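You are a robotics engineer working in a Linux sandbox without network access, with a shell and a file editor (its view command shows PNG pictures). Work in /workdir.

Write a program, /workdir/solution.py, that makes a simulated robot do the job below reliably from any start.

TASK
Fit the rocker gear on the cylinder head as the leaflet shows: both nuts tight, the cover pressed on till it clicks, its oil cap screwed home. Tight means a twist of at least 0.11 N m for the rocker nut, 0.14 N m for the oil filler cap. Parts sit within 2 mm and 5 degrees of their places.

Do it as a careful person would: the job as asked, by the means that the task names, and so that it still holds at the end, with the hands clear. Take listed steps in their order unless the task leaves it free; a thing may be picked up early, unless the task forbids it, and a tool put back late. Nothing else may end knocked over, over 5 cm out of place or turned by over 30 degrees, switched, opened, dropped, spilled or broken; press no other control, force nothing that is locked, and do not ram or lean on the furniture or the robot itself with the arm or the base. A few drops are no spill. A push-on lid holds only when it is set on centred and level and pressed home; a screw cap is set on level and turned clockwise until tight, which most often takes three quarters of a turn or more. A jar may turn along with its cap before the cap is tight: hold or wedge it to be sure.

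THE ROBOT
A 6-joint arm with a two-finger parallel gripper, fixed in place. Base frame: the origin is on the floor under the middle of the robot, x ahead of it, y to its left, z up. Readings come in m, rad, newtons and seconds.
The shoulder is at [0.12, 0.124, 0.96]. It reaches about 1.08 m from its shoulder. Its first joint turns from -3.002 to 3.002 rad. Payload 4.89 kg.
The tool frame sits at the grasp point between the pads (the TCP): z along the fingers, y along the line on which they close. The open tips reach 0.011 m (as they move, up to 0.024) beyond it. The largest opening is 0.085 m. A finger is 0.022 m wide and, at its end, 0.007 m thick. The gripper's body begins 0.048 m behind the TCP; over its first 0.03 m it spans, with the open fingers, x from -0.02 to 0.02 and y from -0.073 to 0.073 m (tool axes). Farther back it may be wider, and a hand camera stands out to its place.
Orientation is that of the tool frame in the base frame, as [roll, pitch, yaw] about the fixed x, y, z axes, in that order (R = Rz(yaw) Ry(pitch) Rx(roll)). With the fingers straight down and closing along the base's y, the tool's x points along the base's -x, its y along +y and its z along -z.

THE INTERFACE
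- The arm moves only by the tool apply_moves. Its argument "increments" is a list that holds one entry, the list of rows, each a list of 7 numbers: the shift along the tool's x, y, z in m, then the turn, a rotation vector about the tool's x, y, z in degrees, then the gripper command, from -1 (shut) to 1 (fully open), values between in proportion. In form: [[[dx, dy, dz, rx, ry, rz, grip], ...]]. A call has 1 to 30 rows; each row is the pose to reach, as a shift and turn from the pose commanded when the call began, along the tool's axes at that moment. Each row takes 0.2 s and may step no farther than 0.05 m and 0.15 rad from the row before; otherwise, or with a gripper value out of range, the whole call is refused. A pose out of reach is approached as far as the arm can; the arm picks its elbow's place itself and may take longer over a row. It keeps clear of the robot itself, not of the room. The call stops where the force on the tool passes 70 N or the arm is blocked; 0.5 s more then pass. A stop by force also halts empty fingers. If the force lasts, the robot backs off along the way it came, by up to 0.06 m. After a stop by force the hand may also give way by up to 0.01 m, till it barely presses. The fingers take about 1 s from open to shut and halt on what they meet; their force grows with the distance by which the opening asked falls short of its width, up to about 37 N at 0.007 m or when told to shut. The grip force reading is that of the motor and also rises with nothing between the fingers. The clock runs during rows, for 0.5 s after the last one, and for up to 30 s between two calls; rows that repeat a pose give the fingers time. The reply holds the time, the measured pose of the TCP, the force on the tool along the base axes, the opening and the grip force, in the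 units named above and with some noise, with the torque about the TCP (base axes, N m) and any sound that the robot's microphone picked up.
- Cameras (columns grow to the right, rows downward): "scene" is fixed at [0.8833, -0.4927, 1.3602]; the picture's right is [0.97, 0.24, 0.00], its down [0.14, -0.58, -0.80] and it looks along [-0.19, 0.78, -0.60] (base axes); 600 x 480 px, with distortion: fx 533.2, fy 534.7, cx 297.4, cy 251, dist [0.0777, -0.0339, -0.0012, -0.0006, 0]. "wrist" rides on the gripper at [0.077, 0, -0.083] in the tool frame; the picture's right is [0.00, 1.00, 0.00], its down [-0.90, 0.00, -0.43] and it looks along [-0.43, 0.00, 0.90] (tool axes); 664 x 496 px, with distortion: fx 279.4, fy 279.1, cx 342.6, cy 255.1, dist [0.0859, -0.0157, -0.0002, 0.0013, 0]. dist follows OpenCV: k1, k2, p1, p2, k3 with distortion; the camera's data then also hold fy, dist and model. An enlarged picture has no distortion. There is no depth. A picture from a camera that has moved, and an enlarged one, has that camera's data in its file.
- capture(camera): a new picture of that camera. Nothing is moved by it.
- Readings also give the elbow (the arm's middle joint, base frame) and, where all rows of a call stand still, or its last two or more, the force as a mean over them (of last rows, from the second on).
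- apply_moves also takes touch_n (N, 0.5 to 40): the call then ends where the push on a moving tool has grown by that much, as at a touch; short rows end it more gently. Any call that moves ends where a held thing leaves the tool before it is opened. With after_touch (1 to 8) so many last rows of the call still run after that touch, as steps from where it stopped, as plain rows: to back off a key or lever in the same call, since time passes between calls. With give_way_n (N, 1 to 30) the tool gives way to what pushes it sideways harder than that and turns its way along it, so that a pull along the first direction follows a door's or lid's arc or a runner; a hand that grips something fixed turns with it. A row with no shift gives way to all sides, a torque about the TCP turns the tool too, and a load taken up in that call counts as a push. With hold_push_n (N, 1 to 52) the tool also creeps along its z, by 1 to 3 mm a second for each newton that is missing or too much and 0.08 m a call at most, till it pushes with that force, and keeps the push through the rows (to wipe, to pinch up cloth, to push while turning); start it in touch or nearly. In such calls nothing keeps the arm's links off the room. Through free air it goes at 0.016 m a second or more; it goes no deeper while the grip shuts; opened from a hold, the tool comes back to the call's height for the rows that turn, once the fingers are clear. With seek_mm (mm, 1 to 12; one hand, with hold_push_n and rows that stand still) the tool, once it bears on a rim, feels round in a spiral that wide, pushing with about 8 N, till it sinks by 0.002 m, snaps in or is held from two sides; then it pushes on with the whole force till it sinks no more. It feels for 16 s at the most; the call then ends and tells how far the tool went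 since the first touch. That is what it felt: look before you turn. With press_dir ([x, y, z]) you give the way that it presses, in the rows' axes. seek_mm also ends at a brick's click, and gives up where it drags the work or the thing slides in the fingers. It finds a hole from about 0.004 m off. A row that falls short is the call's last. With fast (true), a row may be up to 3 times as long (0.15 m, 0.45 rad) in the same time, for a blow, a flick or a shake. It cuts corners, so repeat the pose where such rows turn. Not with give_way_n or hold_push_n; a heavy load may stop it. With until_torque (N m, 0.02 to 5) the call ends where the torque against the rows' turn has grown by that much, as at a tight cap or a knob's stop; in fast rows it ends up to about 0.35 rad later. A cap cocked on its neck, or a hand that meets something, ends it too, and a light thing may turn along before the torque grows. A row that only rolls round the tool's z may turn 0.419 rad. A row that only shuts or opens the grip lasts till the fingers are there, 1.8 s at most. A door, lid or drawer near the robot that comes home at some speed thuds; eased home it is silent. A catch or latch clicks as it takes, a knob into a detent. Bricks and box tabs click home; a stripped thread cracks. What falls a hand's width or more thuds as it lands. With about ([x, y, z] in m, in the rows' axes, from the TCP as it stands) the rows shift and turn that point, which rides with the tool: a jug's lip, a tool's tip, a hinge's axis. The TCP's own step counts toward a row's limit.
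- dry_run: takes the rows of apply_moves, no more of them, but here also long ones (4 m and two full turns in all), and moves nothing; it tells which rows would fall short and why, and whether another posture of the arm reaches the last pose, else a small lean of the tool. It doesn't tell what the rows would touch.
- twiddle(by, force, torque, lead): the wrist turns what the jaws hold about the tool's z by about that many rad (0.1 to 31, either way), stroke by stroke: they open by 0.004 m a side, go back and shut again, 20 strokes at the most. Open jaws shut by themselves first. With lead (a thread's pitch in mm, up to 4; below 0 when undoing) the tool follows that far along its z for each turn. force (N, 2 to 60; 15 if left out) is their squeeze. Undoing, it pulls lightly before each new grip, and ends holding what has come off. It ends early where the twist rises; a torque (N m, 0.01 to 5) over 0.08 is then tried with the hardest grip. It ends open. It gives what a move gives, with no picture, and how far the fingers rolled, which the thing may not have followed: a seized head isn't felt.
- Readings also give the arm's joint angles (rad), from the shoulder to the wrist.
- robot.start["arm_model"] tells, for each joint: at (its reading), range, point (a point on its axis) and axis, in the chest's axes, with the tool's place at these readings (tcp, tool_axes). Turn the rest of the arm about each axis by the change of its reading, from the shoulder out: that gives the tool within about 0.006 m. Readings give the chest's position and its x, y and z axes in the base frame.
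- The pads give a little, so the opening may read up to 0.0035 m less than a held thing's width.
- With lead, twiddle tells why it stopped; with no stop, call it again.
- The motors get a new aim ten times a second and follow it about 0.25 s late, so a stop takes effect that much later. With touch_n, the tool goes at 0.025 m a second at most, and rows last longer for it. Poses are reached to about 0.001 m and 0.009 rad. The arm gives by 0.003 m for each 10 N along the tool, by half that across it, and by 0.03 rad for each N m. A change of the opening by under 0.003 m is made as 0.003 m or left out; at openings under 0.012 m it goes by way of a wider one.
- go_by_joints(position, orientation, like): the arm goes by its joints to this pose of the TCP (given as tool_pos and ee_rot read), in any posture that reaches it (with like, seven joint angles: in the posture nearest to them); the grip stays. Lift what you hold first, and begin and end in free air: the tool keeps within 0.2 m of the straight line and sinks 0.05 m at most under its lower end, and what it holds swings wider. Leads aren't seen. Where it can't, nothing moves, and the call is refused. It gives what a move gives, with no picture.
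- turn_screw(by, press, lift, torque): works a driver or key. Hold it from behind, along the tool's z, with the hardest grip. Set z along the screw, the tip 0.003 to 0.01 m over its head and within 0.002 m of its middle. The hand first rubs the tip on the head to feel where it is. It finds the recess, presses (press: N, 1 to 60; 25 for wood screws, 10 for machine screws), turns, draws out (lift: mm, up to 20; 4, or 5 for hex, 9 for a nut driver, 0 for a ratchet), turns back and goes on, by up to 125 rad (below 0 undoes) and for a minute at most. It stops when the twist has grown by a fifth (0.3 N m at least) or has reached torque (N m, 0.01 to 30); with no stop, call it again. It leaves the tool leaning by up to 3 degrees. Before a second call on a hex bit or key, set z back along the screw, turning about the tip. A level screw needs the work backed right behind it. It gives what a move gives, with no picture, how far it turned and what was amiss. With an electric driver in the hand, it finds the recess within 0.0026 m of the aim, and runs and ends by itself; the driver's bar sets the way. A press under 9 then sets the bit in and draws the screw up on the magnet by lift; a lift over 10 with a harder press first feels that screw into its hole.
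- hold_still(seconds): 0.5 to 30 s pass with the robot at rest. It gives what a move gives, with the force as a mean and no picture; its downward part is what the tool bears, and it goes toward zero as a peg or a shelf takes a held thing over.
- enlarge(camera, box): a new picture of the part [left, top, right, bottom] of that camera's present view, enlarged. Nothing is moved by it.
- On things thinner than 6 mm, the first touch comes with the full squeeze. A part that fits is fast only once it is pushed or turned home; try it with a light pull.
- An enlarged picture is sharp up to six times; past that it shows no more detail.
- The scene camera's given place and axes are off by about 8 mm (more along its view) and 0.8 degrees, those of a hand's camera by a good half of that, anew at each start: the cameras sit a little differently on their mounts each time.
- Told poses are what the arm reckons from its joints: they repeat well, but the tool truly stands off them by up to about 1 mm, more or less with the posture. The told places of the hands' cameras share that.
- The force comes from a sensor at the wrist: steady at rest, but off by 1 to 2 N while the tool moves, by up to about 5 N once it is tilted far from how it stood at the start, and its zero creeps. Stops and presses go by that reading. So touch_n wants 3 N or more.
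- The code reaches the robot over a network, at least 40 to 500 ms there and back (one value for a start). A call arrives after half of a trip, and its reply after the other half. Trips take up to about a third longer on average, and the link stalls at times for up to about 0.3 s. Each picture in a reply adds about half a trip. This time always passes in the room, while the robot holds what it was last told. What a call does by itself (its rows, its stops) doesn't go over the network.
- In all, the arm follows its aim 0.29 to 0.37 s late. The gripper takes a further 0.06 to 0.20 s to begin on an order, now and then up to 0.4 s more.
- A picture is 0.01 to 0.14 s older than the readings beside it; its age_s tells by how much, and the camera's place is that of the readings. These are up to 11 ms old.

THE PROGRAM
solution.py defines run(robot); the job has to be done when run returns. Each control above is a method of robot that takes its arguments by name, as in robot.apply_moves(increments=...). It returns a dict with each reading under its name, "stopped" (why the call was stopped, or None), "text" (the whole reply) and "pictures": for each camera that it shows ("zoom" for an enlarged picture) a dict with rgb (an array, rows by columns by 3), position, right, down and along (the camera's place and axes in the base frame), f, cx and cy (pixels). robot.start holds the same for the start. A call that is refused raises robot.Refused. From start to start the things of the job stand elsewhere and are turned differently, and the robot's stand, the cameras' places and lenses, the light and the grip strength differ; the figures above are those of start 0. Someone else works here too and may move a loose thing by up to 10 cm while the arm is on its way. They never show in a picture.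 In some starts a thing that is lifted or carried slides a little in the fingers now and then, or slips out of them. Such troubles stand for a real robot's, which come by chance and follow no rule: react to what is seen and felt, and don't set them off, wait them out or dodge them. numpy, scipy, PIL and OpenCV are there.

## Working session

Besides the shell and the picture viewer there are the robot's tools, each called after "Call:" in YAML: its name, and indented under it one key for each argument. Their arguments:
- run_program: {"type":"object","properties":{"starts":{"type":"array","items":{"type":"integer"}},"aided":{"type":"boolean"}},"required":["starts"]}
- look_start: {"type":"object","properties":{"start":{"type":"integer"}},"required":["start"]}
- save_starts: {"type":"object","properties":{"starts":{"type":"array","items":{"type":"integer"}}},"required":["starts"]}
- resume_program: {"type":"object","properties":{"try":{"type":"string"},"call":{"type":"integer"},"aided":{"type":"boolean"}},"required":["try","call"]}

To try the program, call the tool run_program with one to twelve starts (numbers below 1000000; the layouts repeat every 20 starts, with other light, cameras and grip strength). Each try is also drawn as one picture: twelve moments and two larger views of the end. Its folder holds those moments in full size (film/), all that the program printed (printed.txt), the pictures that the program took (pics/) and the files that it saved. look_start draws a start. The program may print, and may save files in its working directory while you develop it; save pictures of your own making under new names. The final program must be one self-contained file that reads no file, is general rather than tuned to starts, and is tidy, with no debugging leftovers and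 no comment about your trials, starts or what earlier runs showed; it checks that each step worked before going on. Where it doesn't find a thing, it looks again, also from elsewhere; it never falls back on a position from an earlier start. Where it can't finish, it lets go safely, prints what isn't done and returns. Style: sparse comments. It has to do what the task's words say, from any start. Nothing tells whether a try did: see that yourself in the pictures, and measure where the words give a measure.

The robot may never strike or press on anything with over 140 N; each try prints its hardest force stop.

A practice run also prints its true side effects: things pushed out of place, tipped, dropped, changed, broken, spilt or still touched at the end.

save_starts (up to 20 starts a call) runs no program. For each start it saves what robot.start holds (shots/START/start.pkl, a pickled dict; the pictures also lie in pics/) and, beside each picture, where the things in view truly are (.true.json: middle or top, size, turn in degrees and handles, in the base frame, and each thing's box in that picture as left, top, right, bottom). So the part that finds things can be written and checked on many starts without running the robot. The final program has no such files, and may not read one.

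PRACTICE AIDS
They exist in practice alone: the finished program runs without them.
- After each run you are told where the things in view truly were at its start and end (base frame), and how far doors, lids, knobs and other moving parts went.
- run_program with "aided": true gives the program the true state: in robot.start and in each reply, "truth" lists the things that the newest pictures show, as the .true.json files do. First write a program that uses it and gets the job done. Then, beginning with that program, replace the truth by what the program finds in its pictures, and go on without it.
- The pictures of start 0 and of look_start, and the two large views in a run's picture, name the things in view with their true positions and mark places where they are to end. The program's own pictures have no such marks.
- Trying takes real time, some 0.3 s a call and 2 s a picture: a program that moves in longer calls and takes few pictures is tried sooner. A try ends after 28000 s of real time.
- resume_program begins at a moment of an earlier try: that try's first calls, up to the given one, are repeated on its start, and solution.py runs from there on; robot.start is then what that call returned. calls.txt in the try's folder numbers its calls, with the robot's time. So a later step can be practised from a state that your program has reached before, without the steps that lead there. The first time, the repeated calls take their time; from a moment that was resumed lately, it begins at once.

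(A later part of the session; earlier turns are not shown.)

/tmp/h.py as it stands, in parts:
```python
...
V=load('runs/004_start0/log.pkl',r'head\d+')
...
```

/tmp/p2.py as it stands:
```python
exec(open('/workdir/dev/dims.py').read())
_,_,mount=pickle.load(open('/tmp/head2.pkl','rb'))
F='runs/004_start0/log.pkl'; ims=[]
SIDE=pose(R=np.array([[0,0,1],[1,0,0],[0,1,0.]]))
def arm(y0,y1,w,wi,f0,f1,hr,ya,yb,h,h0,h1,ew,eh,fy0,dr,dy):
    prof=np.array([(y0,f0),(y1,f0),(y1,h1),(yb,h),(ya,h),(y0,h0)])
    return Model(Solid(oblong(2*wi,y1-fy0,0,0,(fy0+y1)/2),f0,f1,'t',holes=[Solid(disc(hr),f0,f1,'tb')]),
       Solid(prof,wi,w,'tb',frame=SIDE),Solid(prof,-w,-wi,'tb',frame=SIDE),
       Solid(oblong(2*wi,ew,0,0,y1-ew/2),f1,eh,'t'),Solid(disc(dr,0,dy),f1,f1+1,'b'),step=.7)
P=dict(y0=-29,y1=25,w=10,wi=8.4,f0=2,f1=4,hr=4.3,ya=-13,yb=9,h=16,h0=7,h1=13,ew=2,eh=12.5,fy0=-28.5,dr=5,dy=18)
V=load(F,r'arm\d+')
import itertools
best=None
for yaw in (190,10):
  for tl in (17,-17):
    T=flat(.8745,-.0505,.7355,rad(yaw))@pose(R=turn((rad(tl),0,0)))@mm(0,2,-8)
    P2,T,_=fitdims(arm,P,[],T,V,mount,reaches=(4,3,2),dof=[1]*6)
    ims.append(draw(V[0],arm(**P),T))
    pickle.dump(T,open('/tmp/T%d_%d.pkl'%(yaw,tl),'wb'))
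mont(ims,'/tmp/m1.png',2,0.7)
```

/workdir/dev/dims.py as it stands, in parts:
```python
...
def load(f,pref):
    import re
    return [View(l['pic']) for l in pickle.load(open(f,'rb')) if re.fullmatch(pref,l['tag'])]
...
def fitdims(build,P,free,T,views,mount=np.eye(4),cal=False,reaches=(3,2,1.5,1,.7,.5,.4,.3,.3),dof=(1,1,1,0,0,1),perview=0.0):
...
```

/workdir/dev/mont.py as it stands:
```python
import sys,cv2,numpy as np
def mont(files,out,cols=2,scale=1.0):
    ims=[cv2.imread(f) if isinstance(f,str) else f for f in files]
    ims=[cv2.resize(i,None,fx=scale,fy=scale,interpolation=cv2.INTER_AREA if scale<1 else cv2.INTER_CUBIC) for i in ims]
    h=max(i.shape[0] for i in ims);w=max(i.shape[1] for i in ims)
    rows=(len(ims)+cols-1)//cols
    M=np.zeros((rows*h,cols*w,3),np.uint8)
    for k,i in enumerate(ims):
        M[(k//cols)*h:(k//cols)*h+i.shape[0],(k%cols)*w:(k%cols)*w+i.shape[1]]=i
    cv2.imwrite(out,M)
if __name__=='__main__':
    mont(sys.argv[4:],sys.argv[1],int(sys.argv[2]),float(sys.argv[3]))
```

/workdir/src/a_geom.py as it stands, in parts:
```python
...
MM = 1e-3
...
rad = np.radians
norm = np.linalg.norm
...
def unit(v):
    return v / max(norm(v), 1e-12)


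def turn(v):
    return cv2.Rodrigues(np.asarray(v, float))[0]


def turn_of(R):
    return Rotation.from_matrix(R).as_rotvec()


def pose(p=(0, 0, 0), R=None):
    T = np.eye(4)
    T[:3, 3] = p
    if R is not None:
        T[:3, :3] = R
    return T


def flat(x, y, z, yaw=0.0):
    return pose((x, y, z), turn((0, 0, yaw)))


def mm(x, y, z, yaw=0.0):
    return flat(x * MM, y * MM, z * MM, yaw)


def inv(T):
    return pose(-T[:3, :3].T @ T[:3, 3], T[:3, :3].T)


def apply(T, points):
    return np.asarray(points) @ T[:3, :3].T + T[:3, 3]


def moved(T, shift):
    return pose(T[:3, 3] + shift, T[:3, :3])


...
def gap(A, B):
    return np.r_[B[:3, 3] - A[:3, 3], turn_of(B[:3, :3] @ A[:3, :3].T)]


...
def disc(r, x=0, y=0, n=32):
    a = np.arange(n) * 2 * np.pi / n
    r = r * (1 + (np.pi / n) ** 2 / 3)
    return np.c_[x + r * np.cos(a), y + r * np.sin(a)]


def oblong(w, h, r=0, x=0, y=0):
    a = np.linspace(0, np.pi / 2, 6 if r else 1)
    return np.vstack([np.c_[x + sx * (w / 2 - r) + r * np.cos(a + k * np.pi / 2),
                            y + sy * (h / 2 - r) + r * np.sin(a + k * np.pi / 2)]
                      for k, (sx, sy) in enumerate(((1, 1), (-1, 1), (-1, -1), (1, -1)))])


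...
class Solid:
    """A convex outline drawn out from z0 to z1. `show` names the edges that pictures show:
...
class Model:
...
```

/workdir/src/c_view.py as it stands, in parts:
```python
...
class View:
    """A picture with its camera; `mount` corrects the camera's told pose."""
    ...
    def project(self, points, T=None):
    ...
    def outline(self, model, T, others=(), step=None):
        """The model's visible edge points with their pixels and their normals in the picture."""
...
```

```bash
cd /workdir; cat > /tmp/h3.py <<'EOF'
exec(open('/tmp/h.py').read().split("P,T,mount=fitdims")[0])
np.set_printoptions(suppress=True,precision=2,linewidth=150)
P,T,mount=pickle.load(open('/tmp/head2.pkl','rb'))
L=[l for l in pickle.load(open('runs/004_start0/log.pkl','rb'))]
a=np.arcsin(0.43)
M0=pose((0.077,0,-0.083),np.array([[0,-np.cos(a),-np.sin(a)],[1,0,0],[0,-np.sin(a),np.cos(a)]]))
Ms=[];V=[]
import re
for l in L:
    if 'full' in l['tag']:
        v=View(l['pic']); Tt=pose(l['p'],l['R']); Ms.append(np.r_[gap(Tt@M0,v.told)[:3]/MM,np.degrees(gap(M0,inv(Tt)@v.told)[3:])])
    if re.fullmatch(r'head\d+',l['tag']):
        v=View(l['pic']); R=v.told[:3,:3]@M0[:3,:3].T; v.told=pose(l['p'],R)@M0; V.append(v)
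Ms=np.array(Ms);print(Ms.mean(0),Ms.std(0)); print(Ms[::4])
P,T,mount=fitdims(head,P,[],T,V,mount,cal=True,reaches=(3,2,1,.7,.5,.4),perview=0.0005)
import json
for s in range(20):
    st=pickle.load(open(f'shots/{s}/start.pkl','rb')); w=st['pictures']['wrist']; v=View(w)
    Tt=pose(st['tool_pos'],Rotation.from_euler('xyz',st['ee_rot']).as_matrix())
    print(s,gap(Tt@M0,v.told)*([1e3]*3+[57.3]*3),w['f'],w['cx'],w['cy'],w['rgb'].shape,w['dist'],w['model'],st['opening'])
EOF
python3 /tmp/h3.py
```

```text
[-0.68  1.13 -0.34  0.03 -0.04 -0.02] [0.18 0.21 0.16 0.05 0.06 0.04]
[[-0.67  1.32 -0.15  0.01  0.   -0.02]
 [-0.82  1.1  -0.4  -0.04 -0.01 -0.02]
 [-0.73  1.3   0.15 -0.06  0.11 -0.01]
 [-0.76  1.4  -0.29  0.03 -0.08 -0.05]
 [-0.78  1.07 -0.45  0.07 -0.13  0.01]
 [-1.02  1.31 -0.4   0.08 -0.05  0.01]
 [-0.6   1.23 -0.6   0.06 -0.11  0.05]
 [-0.49  0.98 -0.32 -0.06  0.03  0.04]
 [-0.65  1.04 -0.54 -0.01  0.01 -0.05]
 [-0.98  0.87 -0.14  0.02  0.1  -0.03]
 [-0.83  1.34 -0.28  0.09 -0.01 -0.04]
 [-0.8   1.22 -0.34  0.04  0.01 -0.01]]
med res mm 0.052549541899932835 n 13686 inl 0.7199728131253177
T [706.79 310.82 731.82] [  0.     0.   -44.98] tilt 0.0

mount [2.9  2.79 4.78] [ 0.13  0.05 -0.01]
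[[ 0.17  0.09 -0.05  0.01  0.02  0.02]
 [-0.27 -0.13  0.04 -0.02  0.05 -0.  ]
 [-0.1   0.1  -0.18  0.06 -0.    0.  ]
 [ 0.12 -0.02 -0.11  0.04  0.04  0.01]
 [-0.21 -0.02  0.11  0.06 -0.01 -0.02]
 [ 0.09 -0.16  0.45  0.04  0.01  0.03]
 [ 0.13 -0.11  0.12 -0.04 -0.    0.02]
 [-0.04 -0.03  0.02 -0.02  0.01  0.01]
 [-0.05  0.14 -0.25 -0.02 -0.06 -0.02]
 [ 0.01  0.07 -0.16 -0.02 -0.01 -0.04]
 [ 0.14  0.07  0.01 -0.07 -0.05 -0.01]]
0 [-0.77  1.27 -0.55 -0.03 -0.11 -0.05] 279.4 342.6 255.1 (496, 664, 3) [ 0.09 -0.02 -0.    0.    0.  ] radial 0.0853
1 [ 0.8  -1.52 -0.5  -0.07 -0.11 -0.  ] 279.4 342.6 255.1 (496, 664, 3) [ 0.09 -0.02 -0.    0.    0.  ] radial 0.0852
2 [-1.67 -0.41 -0.35  0.17 -0.1   0.14] 279.4 342.6 255.1 (496, 664, 3) [ 0.09 -0.02 -0.    0.    0.  ] radial 0.0851
3 [-1.5   0.82 -0.3   0.07  0.11 -0.  ] 279.4 342.6 255.1 (496, 664, 3) [ 0.09 -0.02 -0.    0.    0.  ] radial 0.0852
4 [-1.1  -0.08 -0.3  -0.05  0.02  0.06] 279.4 342.6 255.1 (496, 664, 3) [ 0.09 -0.02 -0.    0.    0.  ] radial 0.0852
5 [ 1.17 -1.01 -0.15  0.1   0.01  0.03] 279.4 342.6 255.1 (496, 664, 3) [ 0.09 -0.02 -0.    0.    0.  ] radial 0.0851
6 [-1.3   0.43  0.1  -0.09 -0.09 -0.02] 279.4 342.6 255.1 (496, 664, 3) [ 0.09 -0.02 -0.    0.    0.  ] radial 0.0851
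7 [ 1.5  -0.18 -0.3  -0.03 -0.04  0.02] 279.4 342.6 255.1 (496, 664, 3) [ 0.09 -0.02 -0.    0.    0.  ] radial 0.0853
8 [ 1.3  -1.87 -0.5   0.03  0.01  0.05] 279.4 342.6 255.1 (496, 664, 3) [ 0.09 -0.02 -0.    0.    0.  ] radial 0.0851
9 [ 1.57  0.9  -0.35 -0.01 -0.02 -0.16] 279.4 342.6 255.1 (496, 664, 3) [ 0.09 -0.02 -0.    0.    0.  ] radial 0.0851
10 [ 0.93 -0.83 -0.65  0.01 -0.06  0.05] 279.4 342.6 255.1 (496, 664, 3) [ 0.09 -0.02 -0.    0.    0.  ] radial 0.0853
11 [-0.37  1.48 -0.45 -0.03  0.04 -0.03] 279.4 342.6 255.1 (496, 664, 3) [ 0.09 -0.02 -0.    0.    0.  ] radial 0.0852
12 [ 0.6  -1.1  -0.6   0.01 -0.06  0.14] 279.4 342.6 255.1 (496, 664, 3) [ 0.09 -0.02 -0.    0.    0.  ] radial 0.0851
13 [ 0.2  -1.51 -0.4   0.03 -0.04 -0.08] 279.4 342.6 255.1 (496, 664, 3) [ 0.09 -0.02 -0.    0.    0.  ] radial 0.0851
14 [ 1.6  -1.27 -0.4   0.   -0.    0.01] 279.4 342.6 255.1 (496, 664, 3) [ 0.09 -0.02 -0.    0.    0.  ] radial 0.0853
15 [-0.9  -0.87 -0.3  -0.07 -0.08  0.01] 279.4 342.6 255.1 (496, 664, 3) [ 0.09 -0.02 -0.    0.    0.  ] radial 0.0851
16 [ 1.5  -0.79 -0.4   0.04 -0.03  0.09] 279.4 342.6 255.1 (496, 664, 3) [ 0.09 -0.02 -0.    0.    0.  ] radial 0.0853
17 [-0.27 -2.08 -0.45  0.02 -0.09  0.  ] 279.4 342.6 255.1 (496, 664, 3) [ 0.09 -0.02 -0.    0.    0.  ] radial 0.0851
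18 [ 1.23 -1.67 -0.25  0.06 -0.03  0.11] 279.4 342.6 255.1 (496, 664, 3) [ 0.09 -0.02 -0.    0.    0.  ] radial 0.0853
19 [-1.1  -1.22 -0.7  -0.1  -0.11 -0.06] 279.4 342.6 255.1 (496, 664, 3) [ 0.09 -0.02 -0.    0.    0.  ] radial 0.0853
```

```bash
cd /workdir
cat > dev/t_servo.py <<'EOF'
import pickle
np.set_printoptions(suppress=True,precision=2,linewidth=150)
def run(robot):
    st={'r':robot.start}
    def cur(): r=st['r']; return pose(r['tool_pos'],Rotation.from_euler('xyz',r['ee_rot']).as_matrix())
    st['c']=cur(); st['g']=1.0; log=[]
    def go(T,hold=1,step=0.04,**kw):
        D=inv(st['c'])@T; d=D[:3,3]; w=turn_of(D[:3,:3])
        n=max(1,int(np.ceil(max(norm(d)/step,norm(w)/0.14))))
        rows=[[float(x) for x in (*(d*k/n),*np.degrees(w*k/n),st['g'])] for k in range(1,n+1)]
        rows+=[rows[-1]]*min(hold,30-n)
        st['r']=r=robot.apply_moves(increments=[rows],**kw); st['c']=T
        return r
    def rep(tag): r=st['r']; print(tag,round(r['time'],1),gap(st['c'],cur())*([1e3]*3+[57.3]*3),r['force'],r['opening'],r['grip_force'],r['stopped'])
    def down(x,y,z,yaw,pitch=0): c,s=np.cos(rad(yaw)),np.sin(rad(yaw)); return pose((x,y,z),np.array([[c,s,0],[s,-c,0],[0,0,-1.]])@turn((0,pitch,0)))
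    P=lambda dx=0,dy=0,z=.8,yaw=180:down(.72+dx,.12+dy,z,yaw)
    go(P(z=.9)); rep('arrive')
    for i in range(4): st['r']=robot.hold_still(seconds=1.0); rep('hold')
    for i in range(1,5): go(P(dx=.0003*i,z=.9)); rep('x+.3')
    for i in range(3,-1,-1): go(P(dx=.0003*i,z=.9)); rep('x-.3')
    for i in range(1,4): go(P(dy=.0003*i,z=.9)); rep('y+.3')
    for i in range(2,-1,-1): go(P(dy=.0003*i,z=.9)); rep('y-.3')
    for i in range(1,5): go(P(z=.9-.02*i),step=.004); rep('down')
    for i in range(1,4): go(P(z=.82,yaw=180+i)); rep('yaw')
    for i in range(2,-1,-1): go(P(z=.82,yaw=180+i)); rep('yaw')
    for g,step in ((1,.002),(0.3,.001),(0,.002),(-.5,.0005),(-.9,.004),(-1,.002)):
        st['g']=g; go(P(z=.762),hold=8); rep('pre')
        r=go(P(z=.762-min(.025,step*28)),step=step,touch_n=4); rep('touch'); print('  tip',g,r['opening'],r['tool_pos'][2]-.732,r['text'][r['text'].find('joint angles'):][120:330].replace('\n','|'))
        st['c']=cur(); st['r']=robot.hold_still(seconds=1.0); rep('hold')
        go(moved(st['c'],(0,0,.01))); rep('up')
        st['c']=cur()
    go(P(z=1.0))
    sc=robot.start['pictures']['scene']; c=sc['position']+0.42*sc['along']+0.06*sc['down']
    for k,(x,y) in enumerate(((-sc['right'],sc['along']),(sc['along'],sc['right']))):
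        z=sc['down']; x=unit(x-z*(x@z)); T=pose(c,np.c_[x,np.cross(z,x),unit(z)]); T=pose(c,Rotation.from_matrix(T[:3,:3]).as_matrix())
        for g in (1,0,-.55,-.9)[:4 if k else 1]:
            st['g']=g; go(T,hold=8); rep('pose')
            log.append(dict(tag='g%d_%g'%(k,g),pic=robot.enlarge(camera='scene',box=[100,110,500,400])['pictures']['zoom'],T=cur(),o=st['r']['opening']))
    pickle.dump(log,open('log.pkl','wb'))
EOF
cat src/a_geom.py dev/t_servo.py > solution.py
```

```text
(no output)
```

Call:
run_program:
  starts: [0]
  aided: true

```text
start 0: the program ran to its end; ended at 107 s after 64 calls; force stops 0; side effects: none; picture: runs/005_start0/film.png
truly, at the start (base frame, m): small cylinder head middle [0.701, 0.305, 0.79], turned -45.0 degrees; pushrod guide plate middle [0.506, 0.343, 0.751], turned -45.0 degrees; pushrod middle [0.41, 0.438, 0.772], turned -45.0 degrees; rocker arm middle [0.875, -0.051, 0.736], turned 10.0 degrees; rocker pivot ball middle [0.788, 0.18, 0.745], turned -45.0 degrees; pushrod middle [0.449, 0.4, 0.772], turned -45.0 degrees; rocker arm middle [0.781, 0.395, 0.74], turned 53.0 degrees; rocker pivot ball middle [0.831, 0.138, 0.745], turned -45.0 degrees; cork cover gasket middle [0.569, 0.491, 0.743], turned -45.0 degrees; rocker nut middle [0.833, 0.182, 0.741], turned 59.0 degrees; rocker nut middle [0.957, 0.238, 0.741], turned 14.0 degrees; rocker cover middle [0.965, 0.108, 0.774], turned 27.0 degrees; oil filler cap middle [0.614, 0.2, 0.74], turned -159.0 degrees
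truly, at the end (base frame, m): small cylinder head middle [0.701, 0.305, 0.79], turned -45.0 degrees; pushrod guide plate middle [0.506, 0.343, 0.751], turned -45.0 degrees; pushrod middle [0.41, 0.438, 0.772], turned -45.0 degrees; rocker arm middle [0.875, -0.051, 0.736], turned 10.0 degrees; rocker pivot ball middle [0.788, 0.18, 0.745], turned -45.0 degrees; pushrod middle [0.449, 0.4, 0.772], turned -45.0 degrees; rocker arm middle [0.781, 0.395, 0.74], turned 53.0 degrees; rocker pivot ball middle [0.831, 0.138, 0.745], turned -45.0 degrees; cork cover gasket middle [0.569, 0.491, 0.743], turned -45.0 degrees; rocker nut middle [0.833, 0.182, 0.741], turned 59.0 degrees; rocker nut middle [0.957, 0.238, 0.741], turned 14.0 degrees; rocker cover middle [0.965, 0.108, 0.774], turned 27.0 degrees; oil filler cap middle [0.614, 0.2, 0.74], turned -159.0 degrees

pre 66.5 [ 0.6  -0.3  -0.2  -0.02  0.   -0.03] [-0.4, 0.2, 1.0] 0.0211 0.1 None
touch 70.6 [ 0.8  -0.3   7.9  -0.02  0.   -0.03] [-0.2, 0.3, 1.4] 0.0211 0.1 stopped in row 17: the force on the tool changed by as much as was asked; the commanded pose now lies on the row's line, as far along as the tool got
  tip -0.5 0.0211 0.023900000000000032 the tool's z of: [2.967, -2.967]|chest position: [0.0001, -0.0, 0.9598]|chest axes: [[1.0, 0.0, 0.0], [0.0, 1.0, 0.0], [0.0, 0.0, 1.0]]|stopped in row 17: the force on the tool changed by as much as was asked; 
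hold 72.2 [0. 0. 0. 0. 0. 0.] [-0.7, 0.3, 1.3] 0.0211 0.2 None
up 73.3 [-0.3 -0.1 -0.1  0.   0.   0. ] [0.2, 0.0, 0.6] 0.0211 0.0 None
pre 75.8 [-0.6  -0.4  -0.1  -0.02  0.   -0.03] [0.2, 0.7, 0.6] 0.0047 0.1 None
touch 77.2 [-0.6  -0.3  18.7  -0.02  0.   -0.03] [-0.2, 0.1, 0.7] 0.0 0.1 stopped in row 4: the force on the tool changed by as much as was asked; the commanded pose now lies on the row's line, as far along as the tool got
  tip -0.9 0.0 0.023700000000000054 t the tool's z of: [2.967, -2.967]|chest position: [0.0001, -0.0, 0.9598]|chest axes: [[1.0, 0.0, 0.0], [0.0, 1.0, 0.0], [0.0, 0.0, 1.0]]|stopped in row 4: the force on the tool changed by as much as was asked;
hold 78.8 [ 0.    0.    0.3   0.    0.11 -0.  ] [-0.7, -0.1, 1.4] 0.0047 0.2 None
up 79.9 [ 0.4   0.    0.5   0.    0.11 -0.  ] [-0.2, 0.3, 0.4] 0.0047 0.0 None
pre 82.4 [ 0.4   0.7  -0.4  -0.02  0.11 -0.03] [0.0, 0.5, 0.7] 0.0 29.4 None
touch 84.2 [ 0.2   0.7  18.7  -0.02  0.11 -0.03] [-0.4, 0.1, 0.8] 0.0 29.9 stopped in row 6: the force on the tool changed by as much as was asked; the commanded pose now lies on the row's line, as far along as the tool got
  tip -1 0.0 0.023700000000000054  the tool's z of: [2.967, -2.967]|chest position: [0.0001, -0.0, 0.9598]|chest axes: [[1.0, 0.0, 0.0], [0.0, 1.0, 0.0], [0.0, 0.0, 1.0]]|stopped in row 6: the force on the tool changed by as much as was asked; 
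hold 85.7 [0. 0. 0. 0. 0. 0.] [0.1, 0.3, 0.9] 0.0 29.0 None
up 86.8 [-0.1   0.1  -0.3  -0.   -0.11  0.  ] [-0.1, -0.2, 0.1] 0.0 29.5 None
pose 93.0 [ 0.01 -1.29 -0.34  0.17 -0.26  0.22] [-0.4, -1.3, 1.5] 0.0853 0.0 None
pose 97.9 [ 0.01 -1.29 -0.34  0.17 -0.13  0.09] [-0.2, -1.0, 1.4] 0.0853 0.2 None
pose 101.3 [ 0.01 -1.29 -0.34  0.17 -0.13  0.09] [-0.1, -1.1, 1.4] 0.0425 0.0 None
pose 104.3 [ 0.01 -1.29 -0.34  0.17 -0.13  0.09] [-0.4, -0.9, 1.2] 0.0195 0.1 None
pose 107.3 [ 0.01 -1.29 -0.34  0.17 -0.13  0.21] [-0.2, -0.9, 1.7] 0.0053 0.0 None
```

```bash
cd /workdir; cut -c1-260 runs/005_start0/printed.txt
```

```text
arrive 2.7 [ 0.2   0.7   0.   -0.09  0.11  0.09] [-0.4, 0.2, 0.1] 0.0853 0.0 None
hold 4.3 [ 0.1   0.4   0.2  -0.03  0.11  0.09] [-0.8, 0.0, 0.0] 0.0853 0.1 None
hold 5.8 [ 0.1   0.3   0.2  -0.03  0.11  0.09] [-0.5, 0.3, -0.1] 0.0853 0.2 None
hold 7.4 [ 0.1   0.3   0.2  -0.03  0.11  0.09] [-0.6, 0.4, 0.1] 0.0853 0.0 None
hold 8.9 [ 0.1   0.3   0.2  -0.03  0.11  0.09] [-0.4, 0.2, -0.1] 0.0853 0.1 None
x+.3 10.0 [-0.2   0.4   0.2  -0.03  0.11  0.09] [-0.4, 0.3, -0.3] 0.0853 0.1 None
x+.3 11.2 [ 0.3   0.7   0.2  -0.03  0.11  0.09] [-0.1, 0.3, 0.2] 0.0853 0.2 None
x+.3 12.3 [ 0.    0.7   0.3  -0.03  0.11  0.09] [-0.2, 0.3, 0.6] 0.0853 0.1 None
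x+.3 13.4 [ 0.1  -0.3   0.1  -0.03  0.11  0.09] [-0.5, 0.6, 0.4] 0.0853 0.1 None
x-.3 14.5 [ 0.4  -0.3   0.1  -0.03  0.11  0.09] [-0.4, 0.3, 0.5] 0.0853 0.1 None
x-.3 15.6 [ 0.7  -0.3   0.1  -0.03  0.11  0.09] [-0.5, 0.1, 0.7] 0.0853 0.1 None
x-.3 16.8 [ 1.   -0.3   0.1  -0.03  0.11  0.09] [-0.3, 0.5, 0.7] 0.0853 0.1 None
x-.3 17.9 [ 0.4   0.1   0.5  -0.03  0.11  0.09] [-0.8, 0.6, 0.3] 0.0853 0.0 None
y+.3 19.0 [ 0.4  -0.1   0.5  -0.03  0.11  0.09] [-0.3, 0.6, 0.5] 0.0853 0.0 None
y+.3 20.1 [ 0.4  -0.4   0.4  -0.03  0.11  0.09] [-0.7, 0.7, 0.4] 0.0853 0.0 None
y+.3 21.2 [ 0.2   0.4   0.5  -0.03  0.11  0.09] [-0.5, -0.1, 0.7] 0.0853 0.1 None
y-.3 22.3 [ 0.2   0.7   0.5  -0.03  0.11  0.09] [-0.3, 0.1, 0.5] 0.0853 0.1 None
y-.3 23.4 [ 0.3  -0.1   0.4  -0.03  0.11  0.09] [-0.4, 0.2, 0.8] 0.0853 0.0 None
y-.3 24.6 [ 0.3   0.2   0.4  -0.03  0.11  0.09] [-0.2, 0.3, 0.4] 0.0853 0.0 None
down 26.7 [ 0.4   0.2   0.1  -0.03  0.11  0.09] [-0.4, 0.4, 0.6] 0.0853 0.0 None
down 28.8 [ 0.5   0.2   0.   -0.03 -0.    0.09] [-0.2, 0.1, 0.9] 0.0853 0.1 None
down 30.7 [ 0.1   0.3   0.1  -0.03  0.11  0.09] [-0.2, 0.6, 0.2] 0.0853 0.1 None
down 32.8 [ 0.4   0.3  -0.   -0.03  0.11  0.09] [-0.3, 0.1, 0.9] 0.0853 0.0 None
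yaw 33.9 [0.4  0.4  0.1  0.02 0.12 0.18] [-0.2, -0.1, 1.0] 0.0853 0.0 None
yaw 35.0 [ 0.4   0.4   0.1   0.03  0.12 -0.02] [0.0, 0.3, 0.7] 0.0853 0.0 None
yaw 36.2 [0.4  0.4  0.1  0.03 0.06 0.01] [0.0, -0.3, 0.8] 0.0853 0.1 None
yaw 37.3 [ 0.4   0.4   0.1   0.03  0.12 -0.02] [-0.4, 0.3, 0.6] 0.0853 0.1 None
yaw 38.4 [0.4  0.4  0.1  0.03 0.12 0.01] [-0.1, 0.2, 0.5] 0.0853 0.1 None
yaw 39.5 [ 0.4   0.4   0.1  -0.02  0.11 -0.03] [0.1, 0.3, 0.6] 0.0853 0.0 None
pre 42.2 [ 0.8   0.3   0.6  -0.02  0.11 -0.03] [-0.2, 0.6, 1.1] 0.0853 0.0 None
touch 45.4 [ 0.4   0.3   5.8  -0.02  0.11 -0.03] [-0.1, 0.4, 1.6] 0.0853 0.2 stopped in row 13: the force on the tool changed by as much as was asked; the commanded pose now lies on the row's line, as far along as the tool got
  tip 1 0.0853 0.010800000000000032  the tool's z of: [2.967, -2.967]|chest position: [0.0001, -0.0, 0.9598]|chest axes: [[1.0, 0.0, 0.0], [0.0, 1.0, 0.0], [0.0, 0.0, 1.0]]|stopped in row 13: the force on the tool changed by as much as was asked;
hold 47.0 [0. 0. 0. 0. 0. 0.] [-0.1, 0.2, 1.2] 0.0853 0.1 None
up 48.1 [-0.2   0.1  -0.4  -0.   -0.11  0.  ] [0.0, 0.4, -0.2] 0.0853 0.0 None
pre 50.7 [ 0.1   0.4  -0.2  -0.02  0.   -0.03] [0.0, 0.0, 0.2] 0.0552 0.0 None
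touch 53.9 [ 0.7  -0.7  14.7  -0.02  0.   -0.03] [-0.1, 0.1, 1.3] 0.0552 0.1 stopped in row 13: the force on the tool changed by as much as was asked; the commanded pose now lies on the row's line, as far along as the tool got
  tip 0.3 0.0552 0.01970000000000005 the tool's z of: [2.967, -2.967]|chest position: [0.0001, -0.0, 0.9598]|chest axes: [[1.0, 0.0, 0.0], [0.0, 1.0, 0.0], [0.0, 0.0, 1.0]]|stopped in row 13: the force on the tool changed by as much as was asked; 
hold 55.4 [0.  0.  0.1 0.  0.  0. ] [-0.5, 0.3, 1.0] 0.0552 0.2 None
up 56.5 [-0.3  0.3  0.1  0.   0.   0. ] [0.1, 0.5, 0.5] 0.0552 0.0 None
pre 59.5 [ 0.3   0.5  -0.2  -0.02  0.11 -0.03] [0.1, 0.7, 0.4] 0.0425 0.1 None
touch 61.4 [-0.4   0.3  17.   -0.02  0.11 -0.03] [-0.4, -0.1, 1.4] 0.0425 0.0 stopped in row 7: the force on the tool changed by as much as was asked; the commanded pose now lies on the row's line, as far along as the tool got
  tip 0 0.0425 0.02200000000000002 he tool's z of: [2.967, -2.967]|chest position: [0.0001, -0.0, 0.9598]|chest axes: [[1.0, 0.0, 0.0], [0.0, 1.0, 0.0], [0.0, 0.0, 1.0]]|stopped in row 7: the force on the tool changed by as much as was asked; th
hold 62.9 [ 0.    0.    0.   -0.   -0.11  0.  ] [-0.5, 0.0, 0.9] 0.0425 0.1 None
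up 64.0 [-0.2   0.2   0.1  -0.   -0.11  0.  ] [-0.5, 0.4, 0.7] 0.0425 0.0 None
pre 66.5 [ 0.6  -0.3  -0.2  -0.02  0.   -0.03] [-0.4, 0.2, 1.0] 0.0211 0.1 None
touch 70.6 [ 0.8  -0.3   7.9  -0.02  0.   -0.03] [-0.2, 0.3, 1.4] 0.0211 0.1 stopped in row 17: the force on the tool changed by as much as was asked; the commanded pose now lies on the row's line, as far along as the tool got
  tip -0.5 0.0211 0.023900000000000032 the tool's z of: [2.967, -2.967]|chest position: [0.0001, -0.0, 0.9598]|chest axes: [[1.0, 0.0, 0.0], [0.0, 1.0, 0.0], [0.0, 0.0, 1.0]]|stopped in row 17: the force on the tool changed by as much as was asked; 
hold 72.2 [0. 0. 0. 0. 0. 0.] [-0.7, 0.3, 1.3] 0.0211 0.2 None
up 73.3 [-0.3 -0.1 -0.1  0.   0.   0. ] [0.2, 0.0, 0.6] 0.0211 0.0 None
pre 75.8 [-0.6  -0.4  -0.1  -0.02  0.   -0.03] [0.2, 0.7, 0.6] 0.0047 0.1 None
touch 77.2 [-0.6  -0.3  18.7  -0.02  0.   -0.03] [-0.2, 0.1, 0.7] 0.0 0.1 stopped in row 4: the force on the tool changed by as much as was asked; the commanded pose now lies on the row's line, as far along as the tool got
  tip -0.9 0.0 0.023700000000000054 t the tool's z of: [2.967, -2.967]|chest position: [0.0001, -0.0, 0.9598]|chest axes: [[1.0, 0.0, 0.0], [0.0, 1.0, 0.0], [0.0, 0.0, 1.0]]|stopped in row 4: the force on the tool changed by as much as was asked;
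hold 78.8 [ 0.    0.    0.3   0.    0.11 -0.  ] [-0.7, -0.1, 1.4] 0.0047 0.2 None
up 79.9 [ 0.4   0.    0.5   0.    0.11 -0.  ] [-0.2, 0.3, 0.4] 0.0047 0.0 None
pre 82.4 [ 0.4   0.7  -0.4  -0.02  0.11 -0.03] [0.0, 0.5, 0.7] 0.0 29.4 None
touch 84.2 [ 0.2   0.7  18.7  -0.02  0.11 -0.03] [-0.4, 0.1, 0.8] 0.0 29.9 stopped in row 6: the force on the tool changed by as much as was asked; the commanded pose now lies on the row's line, as far along as the tool got
  tip -1 0.0 0.023700000000000054  the tool's z of: [2.967, -2.967]|chest position: [0.0001, -0.0, 0.9598]|chest axes: [[1.0, 0.0, 0.0], [0.0, 1.0, 0.0], [0.0, 0.0, 1.0]]|stopped in row 6: the force on the tool changed by as much as was asked; 
hold 85.7 [0. 0. 0. 0. 0. 0.] [0.1, 0.3, 0.9] 0.0 29.0 None
up 86.8 [-0.1   0.1  -0.3  -0.   -0.11  0.  ] [-0.1, -0.2, 0.1] 0.0 29.5 None
pose 93.0 [ 0.01 -1.29 -0.34  0.17 -0.26  0.22] [-0.4, -1.3, 1.5] 0.0853 0.0 None
pose 97.9 [ 0.01 -1.29 -0.34  0.17 -0.13  0.09] [-0.2, -1.0, 1.4] 0.0853 0.2 None
pose 101.3 [ 0.01 -1.29 -0.34  0.17 -0.13  0.09] [-0.1, -1.1, 1.4] 0.0425 0.0 None
pose 104.3 [ 0.01 -1.29 -0.34  0.17 -0.13  0.09] [-0.4, -0.9, 1.2] 0.0195 0.1 None
pose 107.3 [ 0.01 -1.29 -0.34  0.17 -0.13  0.21] [-0.2, -0.9, 1.7] 0.0053 0.0 None
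```

```bash
cd /workdir; cat > /tmp/g.py <<'EOF'
exec(open('/workdir/dev/dims.py').read())
L=pickle.load(open('runs/005_start0/log.pkl','rb')); ims=[]
for l in (L[0],L[1],L[3]):
    v=View(l['pic']); s=3.5
    a,z=np.meshgrid(np.arange(-90,110,1/s) if l is L[0] else np.arange(-90,90,1/s),np.arange(-150,40,1/s))
    P=np.stack([a,0*a,z] if l is L[0] else [0*a-12,a,z],-1)*MM
    im=cv2.remap(v.rgb[...,::-1],v.project(apply(l['T'],P)).astype(np.float32),None,cv2.INTER_CUBIC)
    im=(255*(im/255.)**0.5).astype(np.uint8)
    for k in range(-80,110,20):
        x=int((k+90)*s); im[::3,x:x+1]=(0,255,0); cv2.putText(im,str(k),(x+2,12),0,.45,(0,0,255))
    for k in range(-140,40,20):
        y=int((k+150)*s); im[y,::3]=(0,255,0); cv2.putText(im,str(k),(2,y-2),0,.45,(0,0,255))
    ims.append(im)
cv2.imwrite('/tmp/m1.png',np.hstack(ims))
EOF
python3 /tmp/g.py
```

```text
(no output)
```

View /tmp/m1.png

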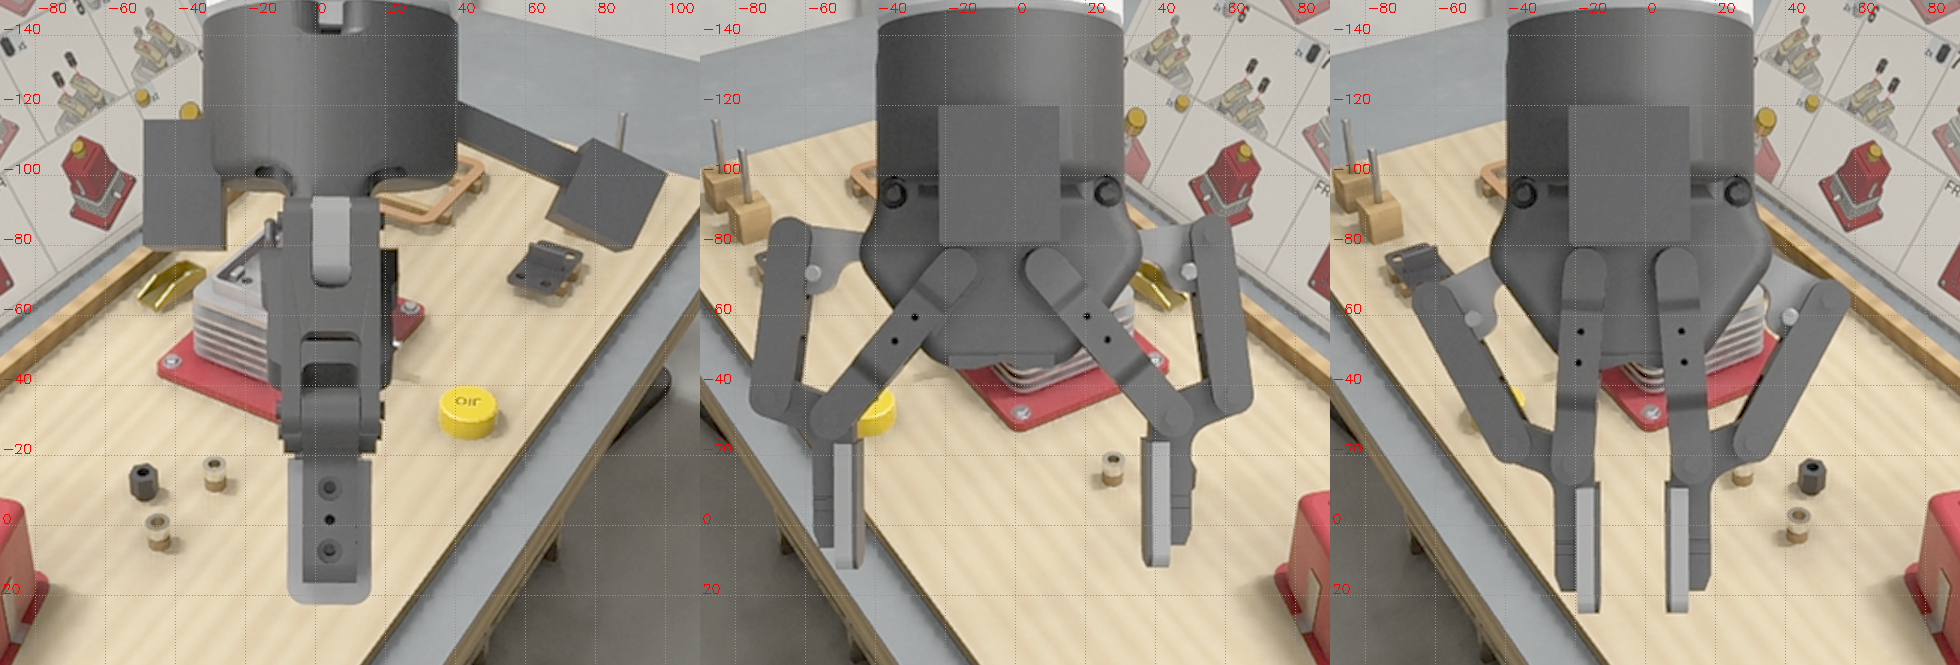

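```bash
cd /workdir
cat > /tmp/a.py <<'EOF'
exec(open('/workdir/dev/dims.py').read())
import json
np.set_printoptions(suppress=True,precision=1,linewidth=170)
for s in range(20):
    T=json.load(open(f'shots/{s}/pics/000_scene.true.json'))['things']+json.load(open(f'shots/{s}/pics/000_wrist.true.json'))['things']
    D={}
    for t in T: D.setdefault(t['name'].split()[-1],[]).append(t)
    if 'board' in D:
        b=D['board'][0]; B=flat(*b['centre'][:2],0.732,rad(b['yaw']))
        print(s,b['size'],b['foot_top_z'],b['yaw'],[(apply(inv(B),t['centre'])/MM)[:2].round().tolist() for k in ('plate','pushrod','ball','gasket') for t in D[k][:2 if k in('pushrod','ball') else 1]])
    if 'leaflet' in D: 
        l=D['leaflet'][0]; p=D['plate'][0]; print('  leaflet',l['size'],l['foot_top_z'],l['yaw']-p['yaw'],l['tilt'],apply(inv(flat(*p['centre'][:2],0.732,rad(p['yaw']))),l['centre'])/MM)
# orthophotos in the board frame
ims=[]
for s in (0,3,7,17,9,16):
    st=pickle.load(open(f'shots/{s}/start.pkl','rb')); T=json.load(open(f'shots/{s}/pics/000_scene.true.json'))['things']
    p=[t for t in T if 'plate' in t['name']][0]; B=flat(*p['centre'][:2],0.732,rad(p['yaw']))@mm(165,105,0)
    v=View(st['pictures']['scene']); x,y=np.meshgrid(np.arange(-500,500,1.6),np.arange(380,-280,-1.6))
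    im=cv2.remap(v.rgb[...,::-1],v.project(apply(B,np.stack([x,y,0*x],-1)*MM)).astype(np.float32),None,cv2.INTER_CUBIC)
    for k in range(-400,500,100): im[::4,int((k+500)/1.6)]=(0,255,0)
    for k in range(-200,400,100): im[int((380-k)/1.6),::4]=(0,255,0)
    ims.append(im)
mont(ims,'/tmp/m1.png',3)
EOF
python3 /tmp/a.py
```

```text
1 [0.73, 0.34, 0.042] [0.72, 0.762] -90.0 [[-165.0, -105.0], [-300.0, -105.0], [-245.0, -105.0], [150.0, -20.0], [210.0, -20.0], [-225.0, 45.0]]
2 [0.73, 0.34, 0.042] [0.72, 0.762] -45.0 [[-165.0, -105.0], [-301.0, -105.0], [-245.0, -105.0], [149.0, -21.0], [210.0, -21.0], [-226.0, 45.0]]
3 [0.73, 0.34, 0.042] [0.72, 0.762] -45.0 [[-165.0, -105.0], [-300.0, -105.0], [-245.0, -105.0], [150.0, -20.0], [210.0, -21.0], [-225.0, 45.0]]
4 [0.73, 0.34, 0.042] [0.72, 0.762] -45.0 [[-165.0, -105.0], [-301.0, -105.0], [-245.0, -105.0], [149.0, -21.0], [210.0, -21.0], [-226.0, 45.0]]
9 [0.73, 0.34, 0.042] [0.72, 0.762] -45.0 [[-165.0, -105.0], [-300.0, -105.0], [-245.0, -105.0], [150.0, -20.0], [211.0, -20.0], [-225.0, 45.0]]
15 [0.73, 0.34, 0.042] [0.72, 0.762] -135.0 [[-165.0, -105.0], [-300.0, -105.0], [-245.0, -105.0], [150.0, -20.0], [209.0, -20.0], [-225.0, 45.0]]
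16 [0.73, 0.34, 0.042] [0.72, 0.762] -135.0 [[-165.0, -105.0], [-301.0, -105.0], [-245.0, -105.0], [150.0, -20.0], [210.0, -21.0], [-226.0, 45.0]]
18 [0.73, 0.34, 0.042] [0.72, 0.762] -45.0 [[-165.0, -105.0], [-300.0, -105.0], [-245.0, -105.0], [150.0, -20.0], [209.0, -20.0], [-225.0, 45.0]]
19 [0.73, 0.34, 0.042] [0.72, 0.762] -45.0 [[-165.0, -105.0], [-300.0, -105.0], [-245.0, -105.0], [150.0, -20.0], [209.0, -20.0], [-225.0, 45.0]]
```

View /tmp/m1.png

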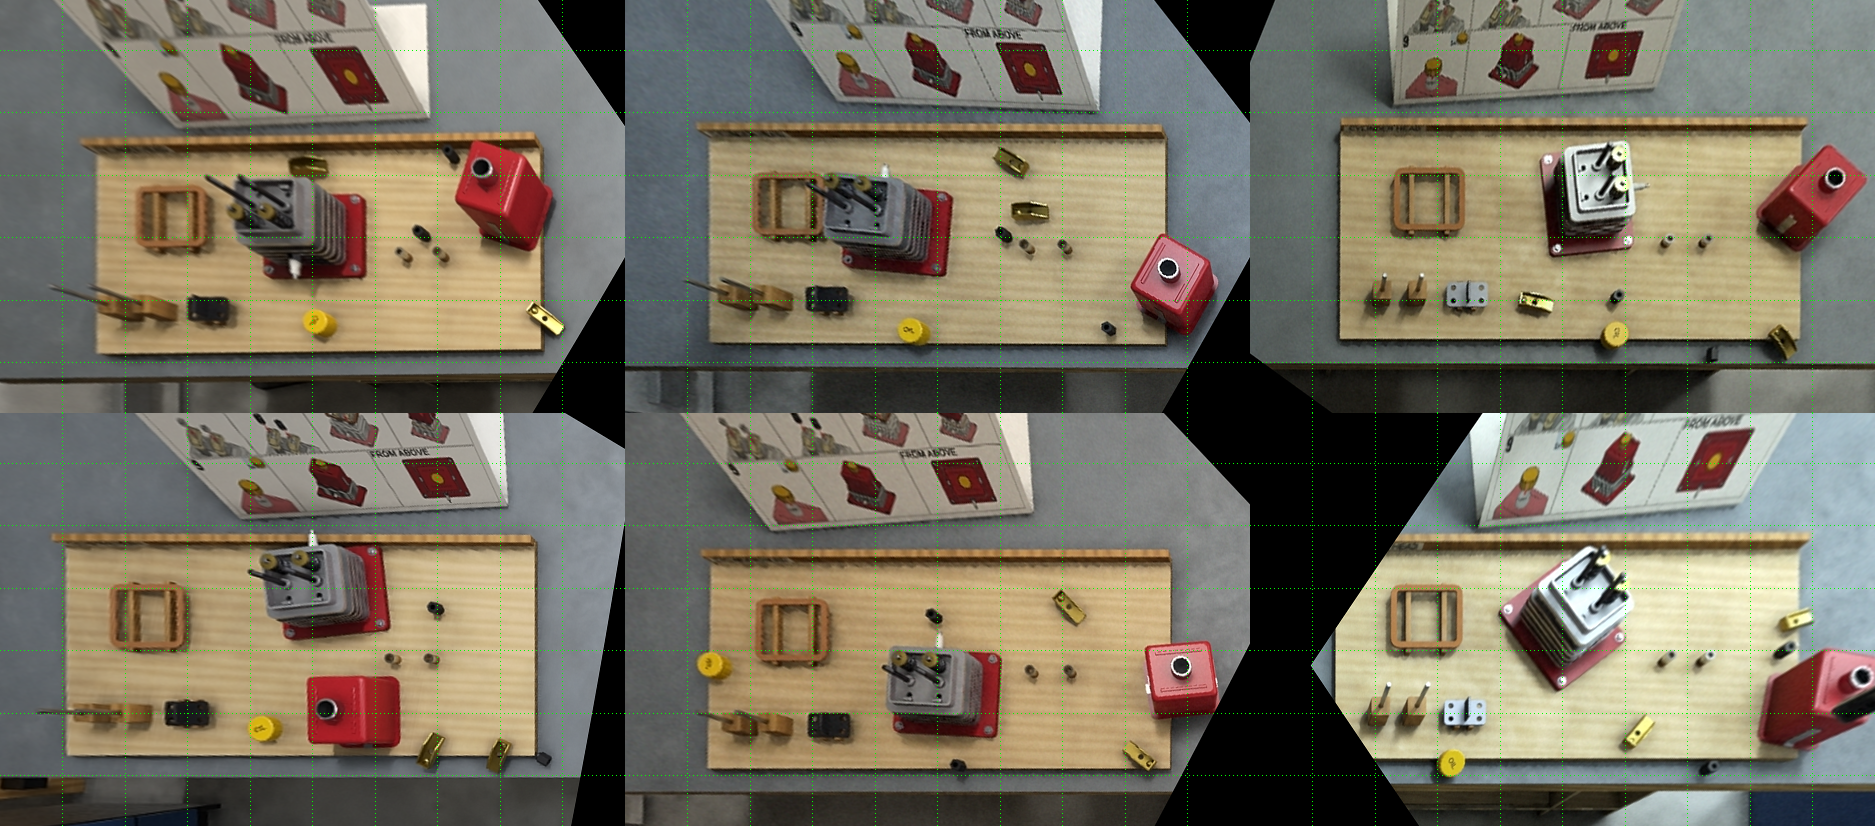

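```bash
cd /workdir
cat > /tmp/p5.py <<'EOF'
exec(open('/tmp/p2.py').read().split("def arm")[0])
def arm(y0,y1,w,wi,f0,f1,hr,ya,yb,h,h0,h1,ew,eh,fy0,dr,dy,d2,dz):
    prof=np.array([(y0,f0),(y1,f0),(y1,h1),(yb,h),(ya,h),(y0,h0)])
    return Model(Solid(oblong(2*wi,y1-fy0,0,0,(fy0+y1)/2),f0,f1,'t',holes=[Solid(disc(hr),f0,f1,'tb')]),
       Solid(prof,wi,w,'tb',frame=SIDE),Solid(prof,-w,-wi,'tb',frame=SIDE),
       Solid(oblong(2*wi,ew,0,0,y1-ew/2),f1,eh,'t'),Solid(disc(dr,0,dy),f1,dz,'tb',top=disc(d2,0,dy)),step=.7)
P=dict(y0=-29, y1=25.0, w=10.0, wi=8.35, f0=3, f1=5.5, hr=4.35, ya=-8.5, yb=12.0,h=16.2, h0=7.5, h1=13, ew=2.1, eh=13, fy0=-29.1, dr=5.2, dy=18,d2=2,dz=7.5)
V=load(F,r'armb\d+')
P,T,_=fitdims(arm,P,[],flat(.77818,.39645,.7314,rad(53.14)),V,mount,reaches=(.7,.5),dof=[1,1,0,0,0,1],perview=.0001)
P,T,_=fitdims(arm,P,list(P),T,V,mount,reaches=(.6,.5,.4,.3,.3),dof=[1,1,0,0,0,1],perview=.0001)
def crop(v,T):
    c=v.project(T[:3,3]); w=215; A=np.array([[1.6,0,332-1.6*c[0]],[0,1.6,300-1.6*c[1]]])
    im=cv2.warpAffine(v.rgb[...,::-1],A,(664,620),flags=cv2.INTER_CUBIC)
    for p in v.outline(arm(**P),T,step=.0012)[1]*1.6+A[:,2]: cv2.circle(im,(int(p[0]*16+.5),int(p[1]*16+.5)),12,(0,0,255),-1,cv2.LINE_AA,4)
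    return im
ims=[crop(v,T) for v in V[1:2]]
V=load(F,r'arm\d+')
T=pose((.87257,-.04636,.7272),turn(rad([15.3,7,9.5])))
P,T,_=fitdims(arm,P,[],T,V,mount,reaches=(1,.7,.5),dof=[1]*6,perview=.00015)
P,T,_=fitdims(arm,P,[k for k in P if k not in('f1',)],T,V,mount,reaches=(.6,.5,.4,.3),dof=[1]*6,perview=.00015)
ims+=[crop(v,T) for v in V[1:3]]
V=load(F,r'armb\d+')
P,T,_=fitdims(arm,P,[],flat(.778,.3963,.7314,rad(53.3)),V,mount,reaches=(1.5,1.5,1,1,.7,.5,.4),dof=[1]*6)
mont(ims,'/tmp/m1.png',3,1)
EOF
python3 /tmp/p5.py | grep -v '^ *\['
```

```text
med res mm 0.06338113152033917 n 2782 inl 0.6690561492914118
T [778.24 396.48 731.4 ] [ 0.    0.   53.17] tilt 0.0

med res mm 0.026191613956201152 n 2784 inl 0.7100136486006394
T [778.17 396.44 731.4 ] [ 0.    0.   53.09] tilt 0.0
y0=-28.41, y1=24.98, w=10.00, wi=8.37, f0=3.39(?), f1=5.58, hr=4.43, ya=-8.93(?), yb=11.02(?), h=16.97, h0=8.05(?), h1=12.59(?), ew=2.16, eh=12.93, fy0=-29.02, dr=5.12, dy=17.85, d2=1.88, dz=9.42(?)
med res mm 0.0670647990834469 n 3378 inl 0.7092041723074398
T [872.29 -46.41 727.48] [15.07  8.3   9.72] tilt 17.18

med res mm 0.041223967155121666 n 3392 inl 0.7206328208399829
T [872.38 -46.39 727.31] [15.12  8.09  9.64] tilt 17.12
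y0=-28.74, y1=25.01, w=10.03, wi=8.37, f0=3.28, hr=4.33, ya=-8.21, yb=11.17(?), h=17.31, h0=7.98, h1=13.70, ew=2.12, eh=13.11, fy0=-29.06, dr=5.27, dy=17.99, d2=2.00, dz=9.65
med res mm 0.1038613554419055 n 2785 inl 0.5501752639739557
T [778.31 396.57 731.21] [ 0.06 -0.38 53.25] tilt 0.37
```

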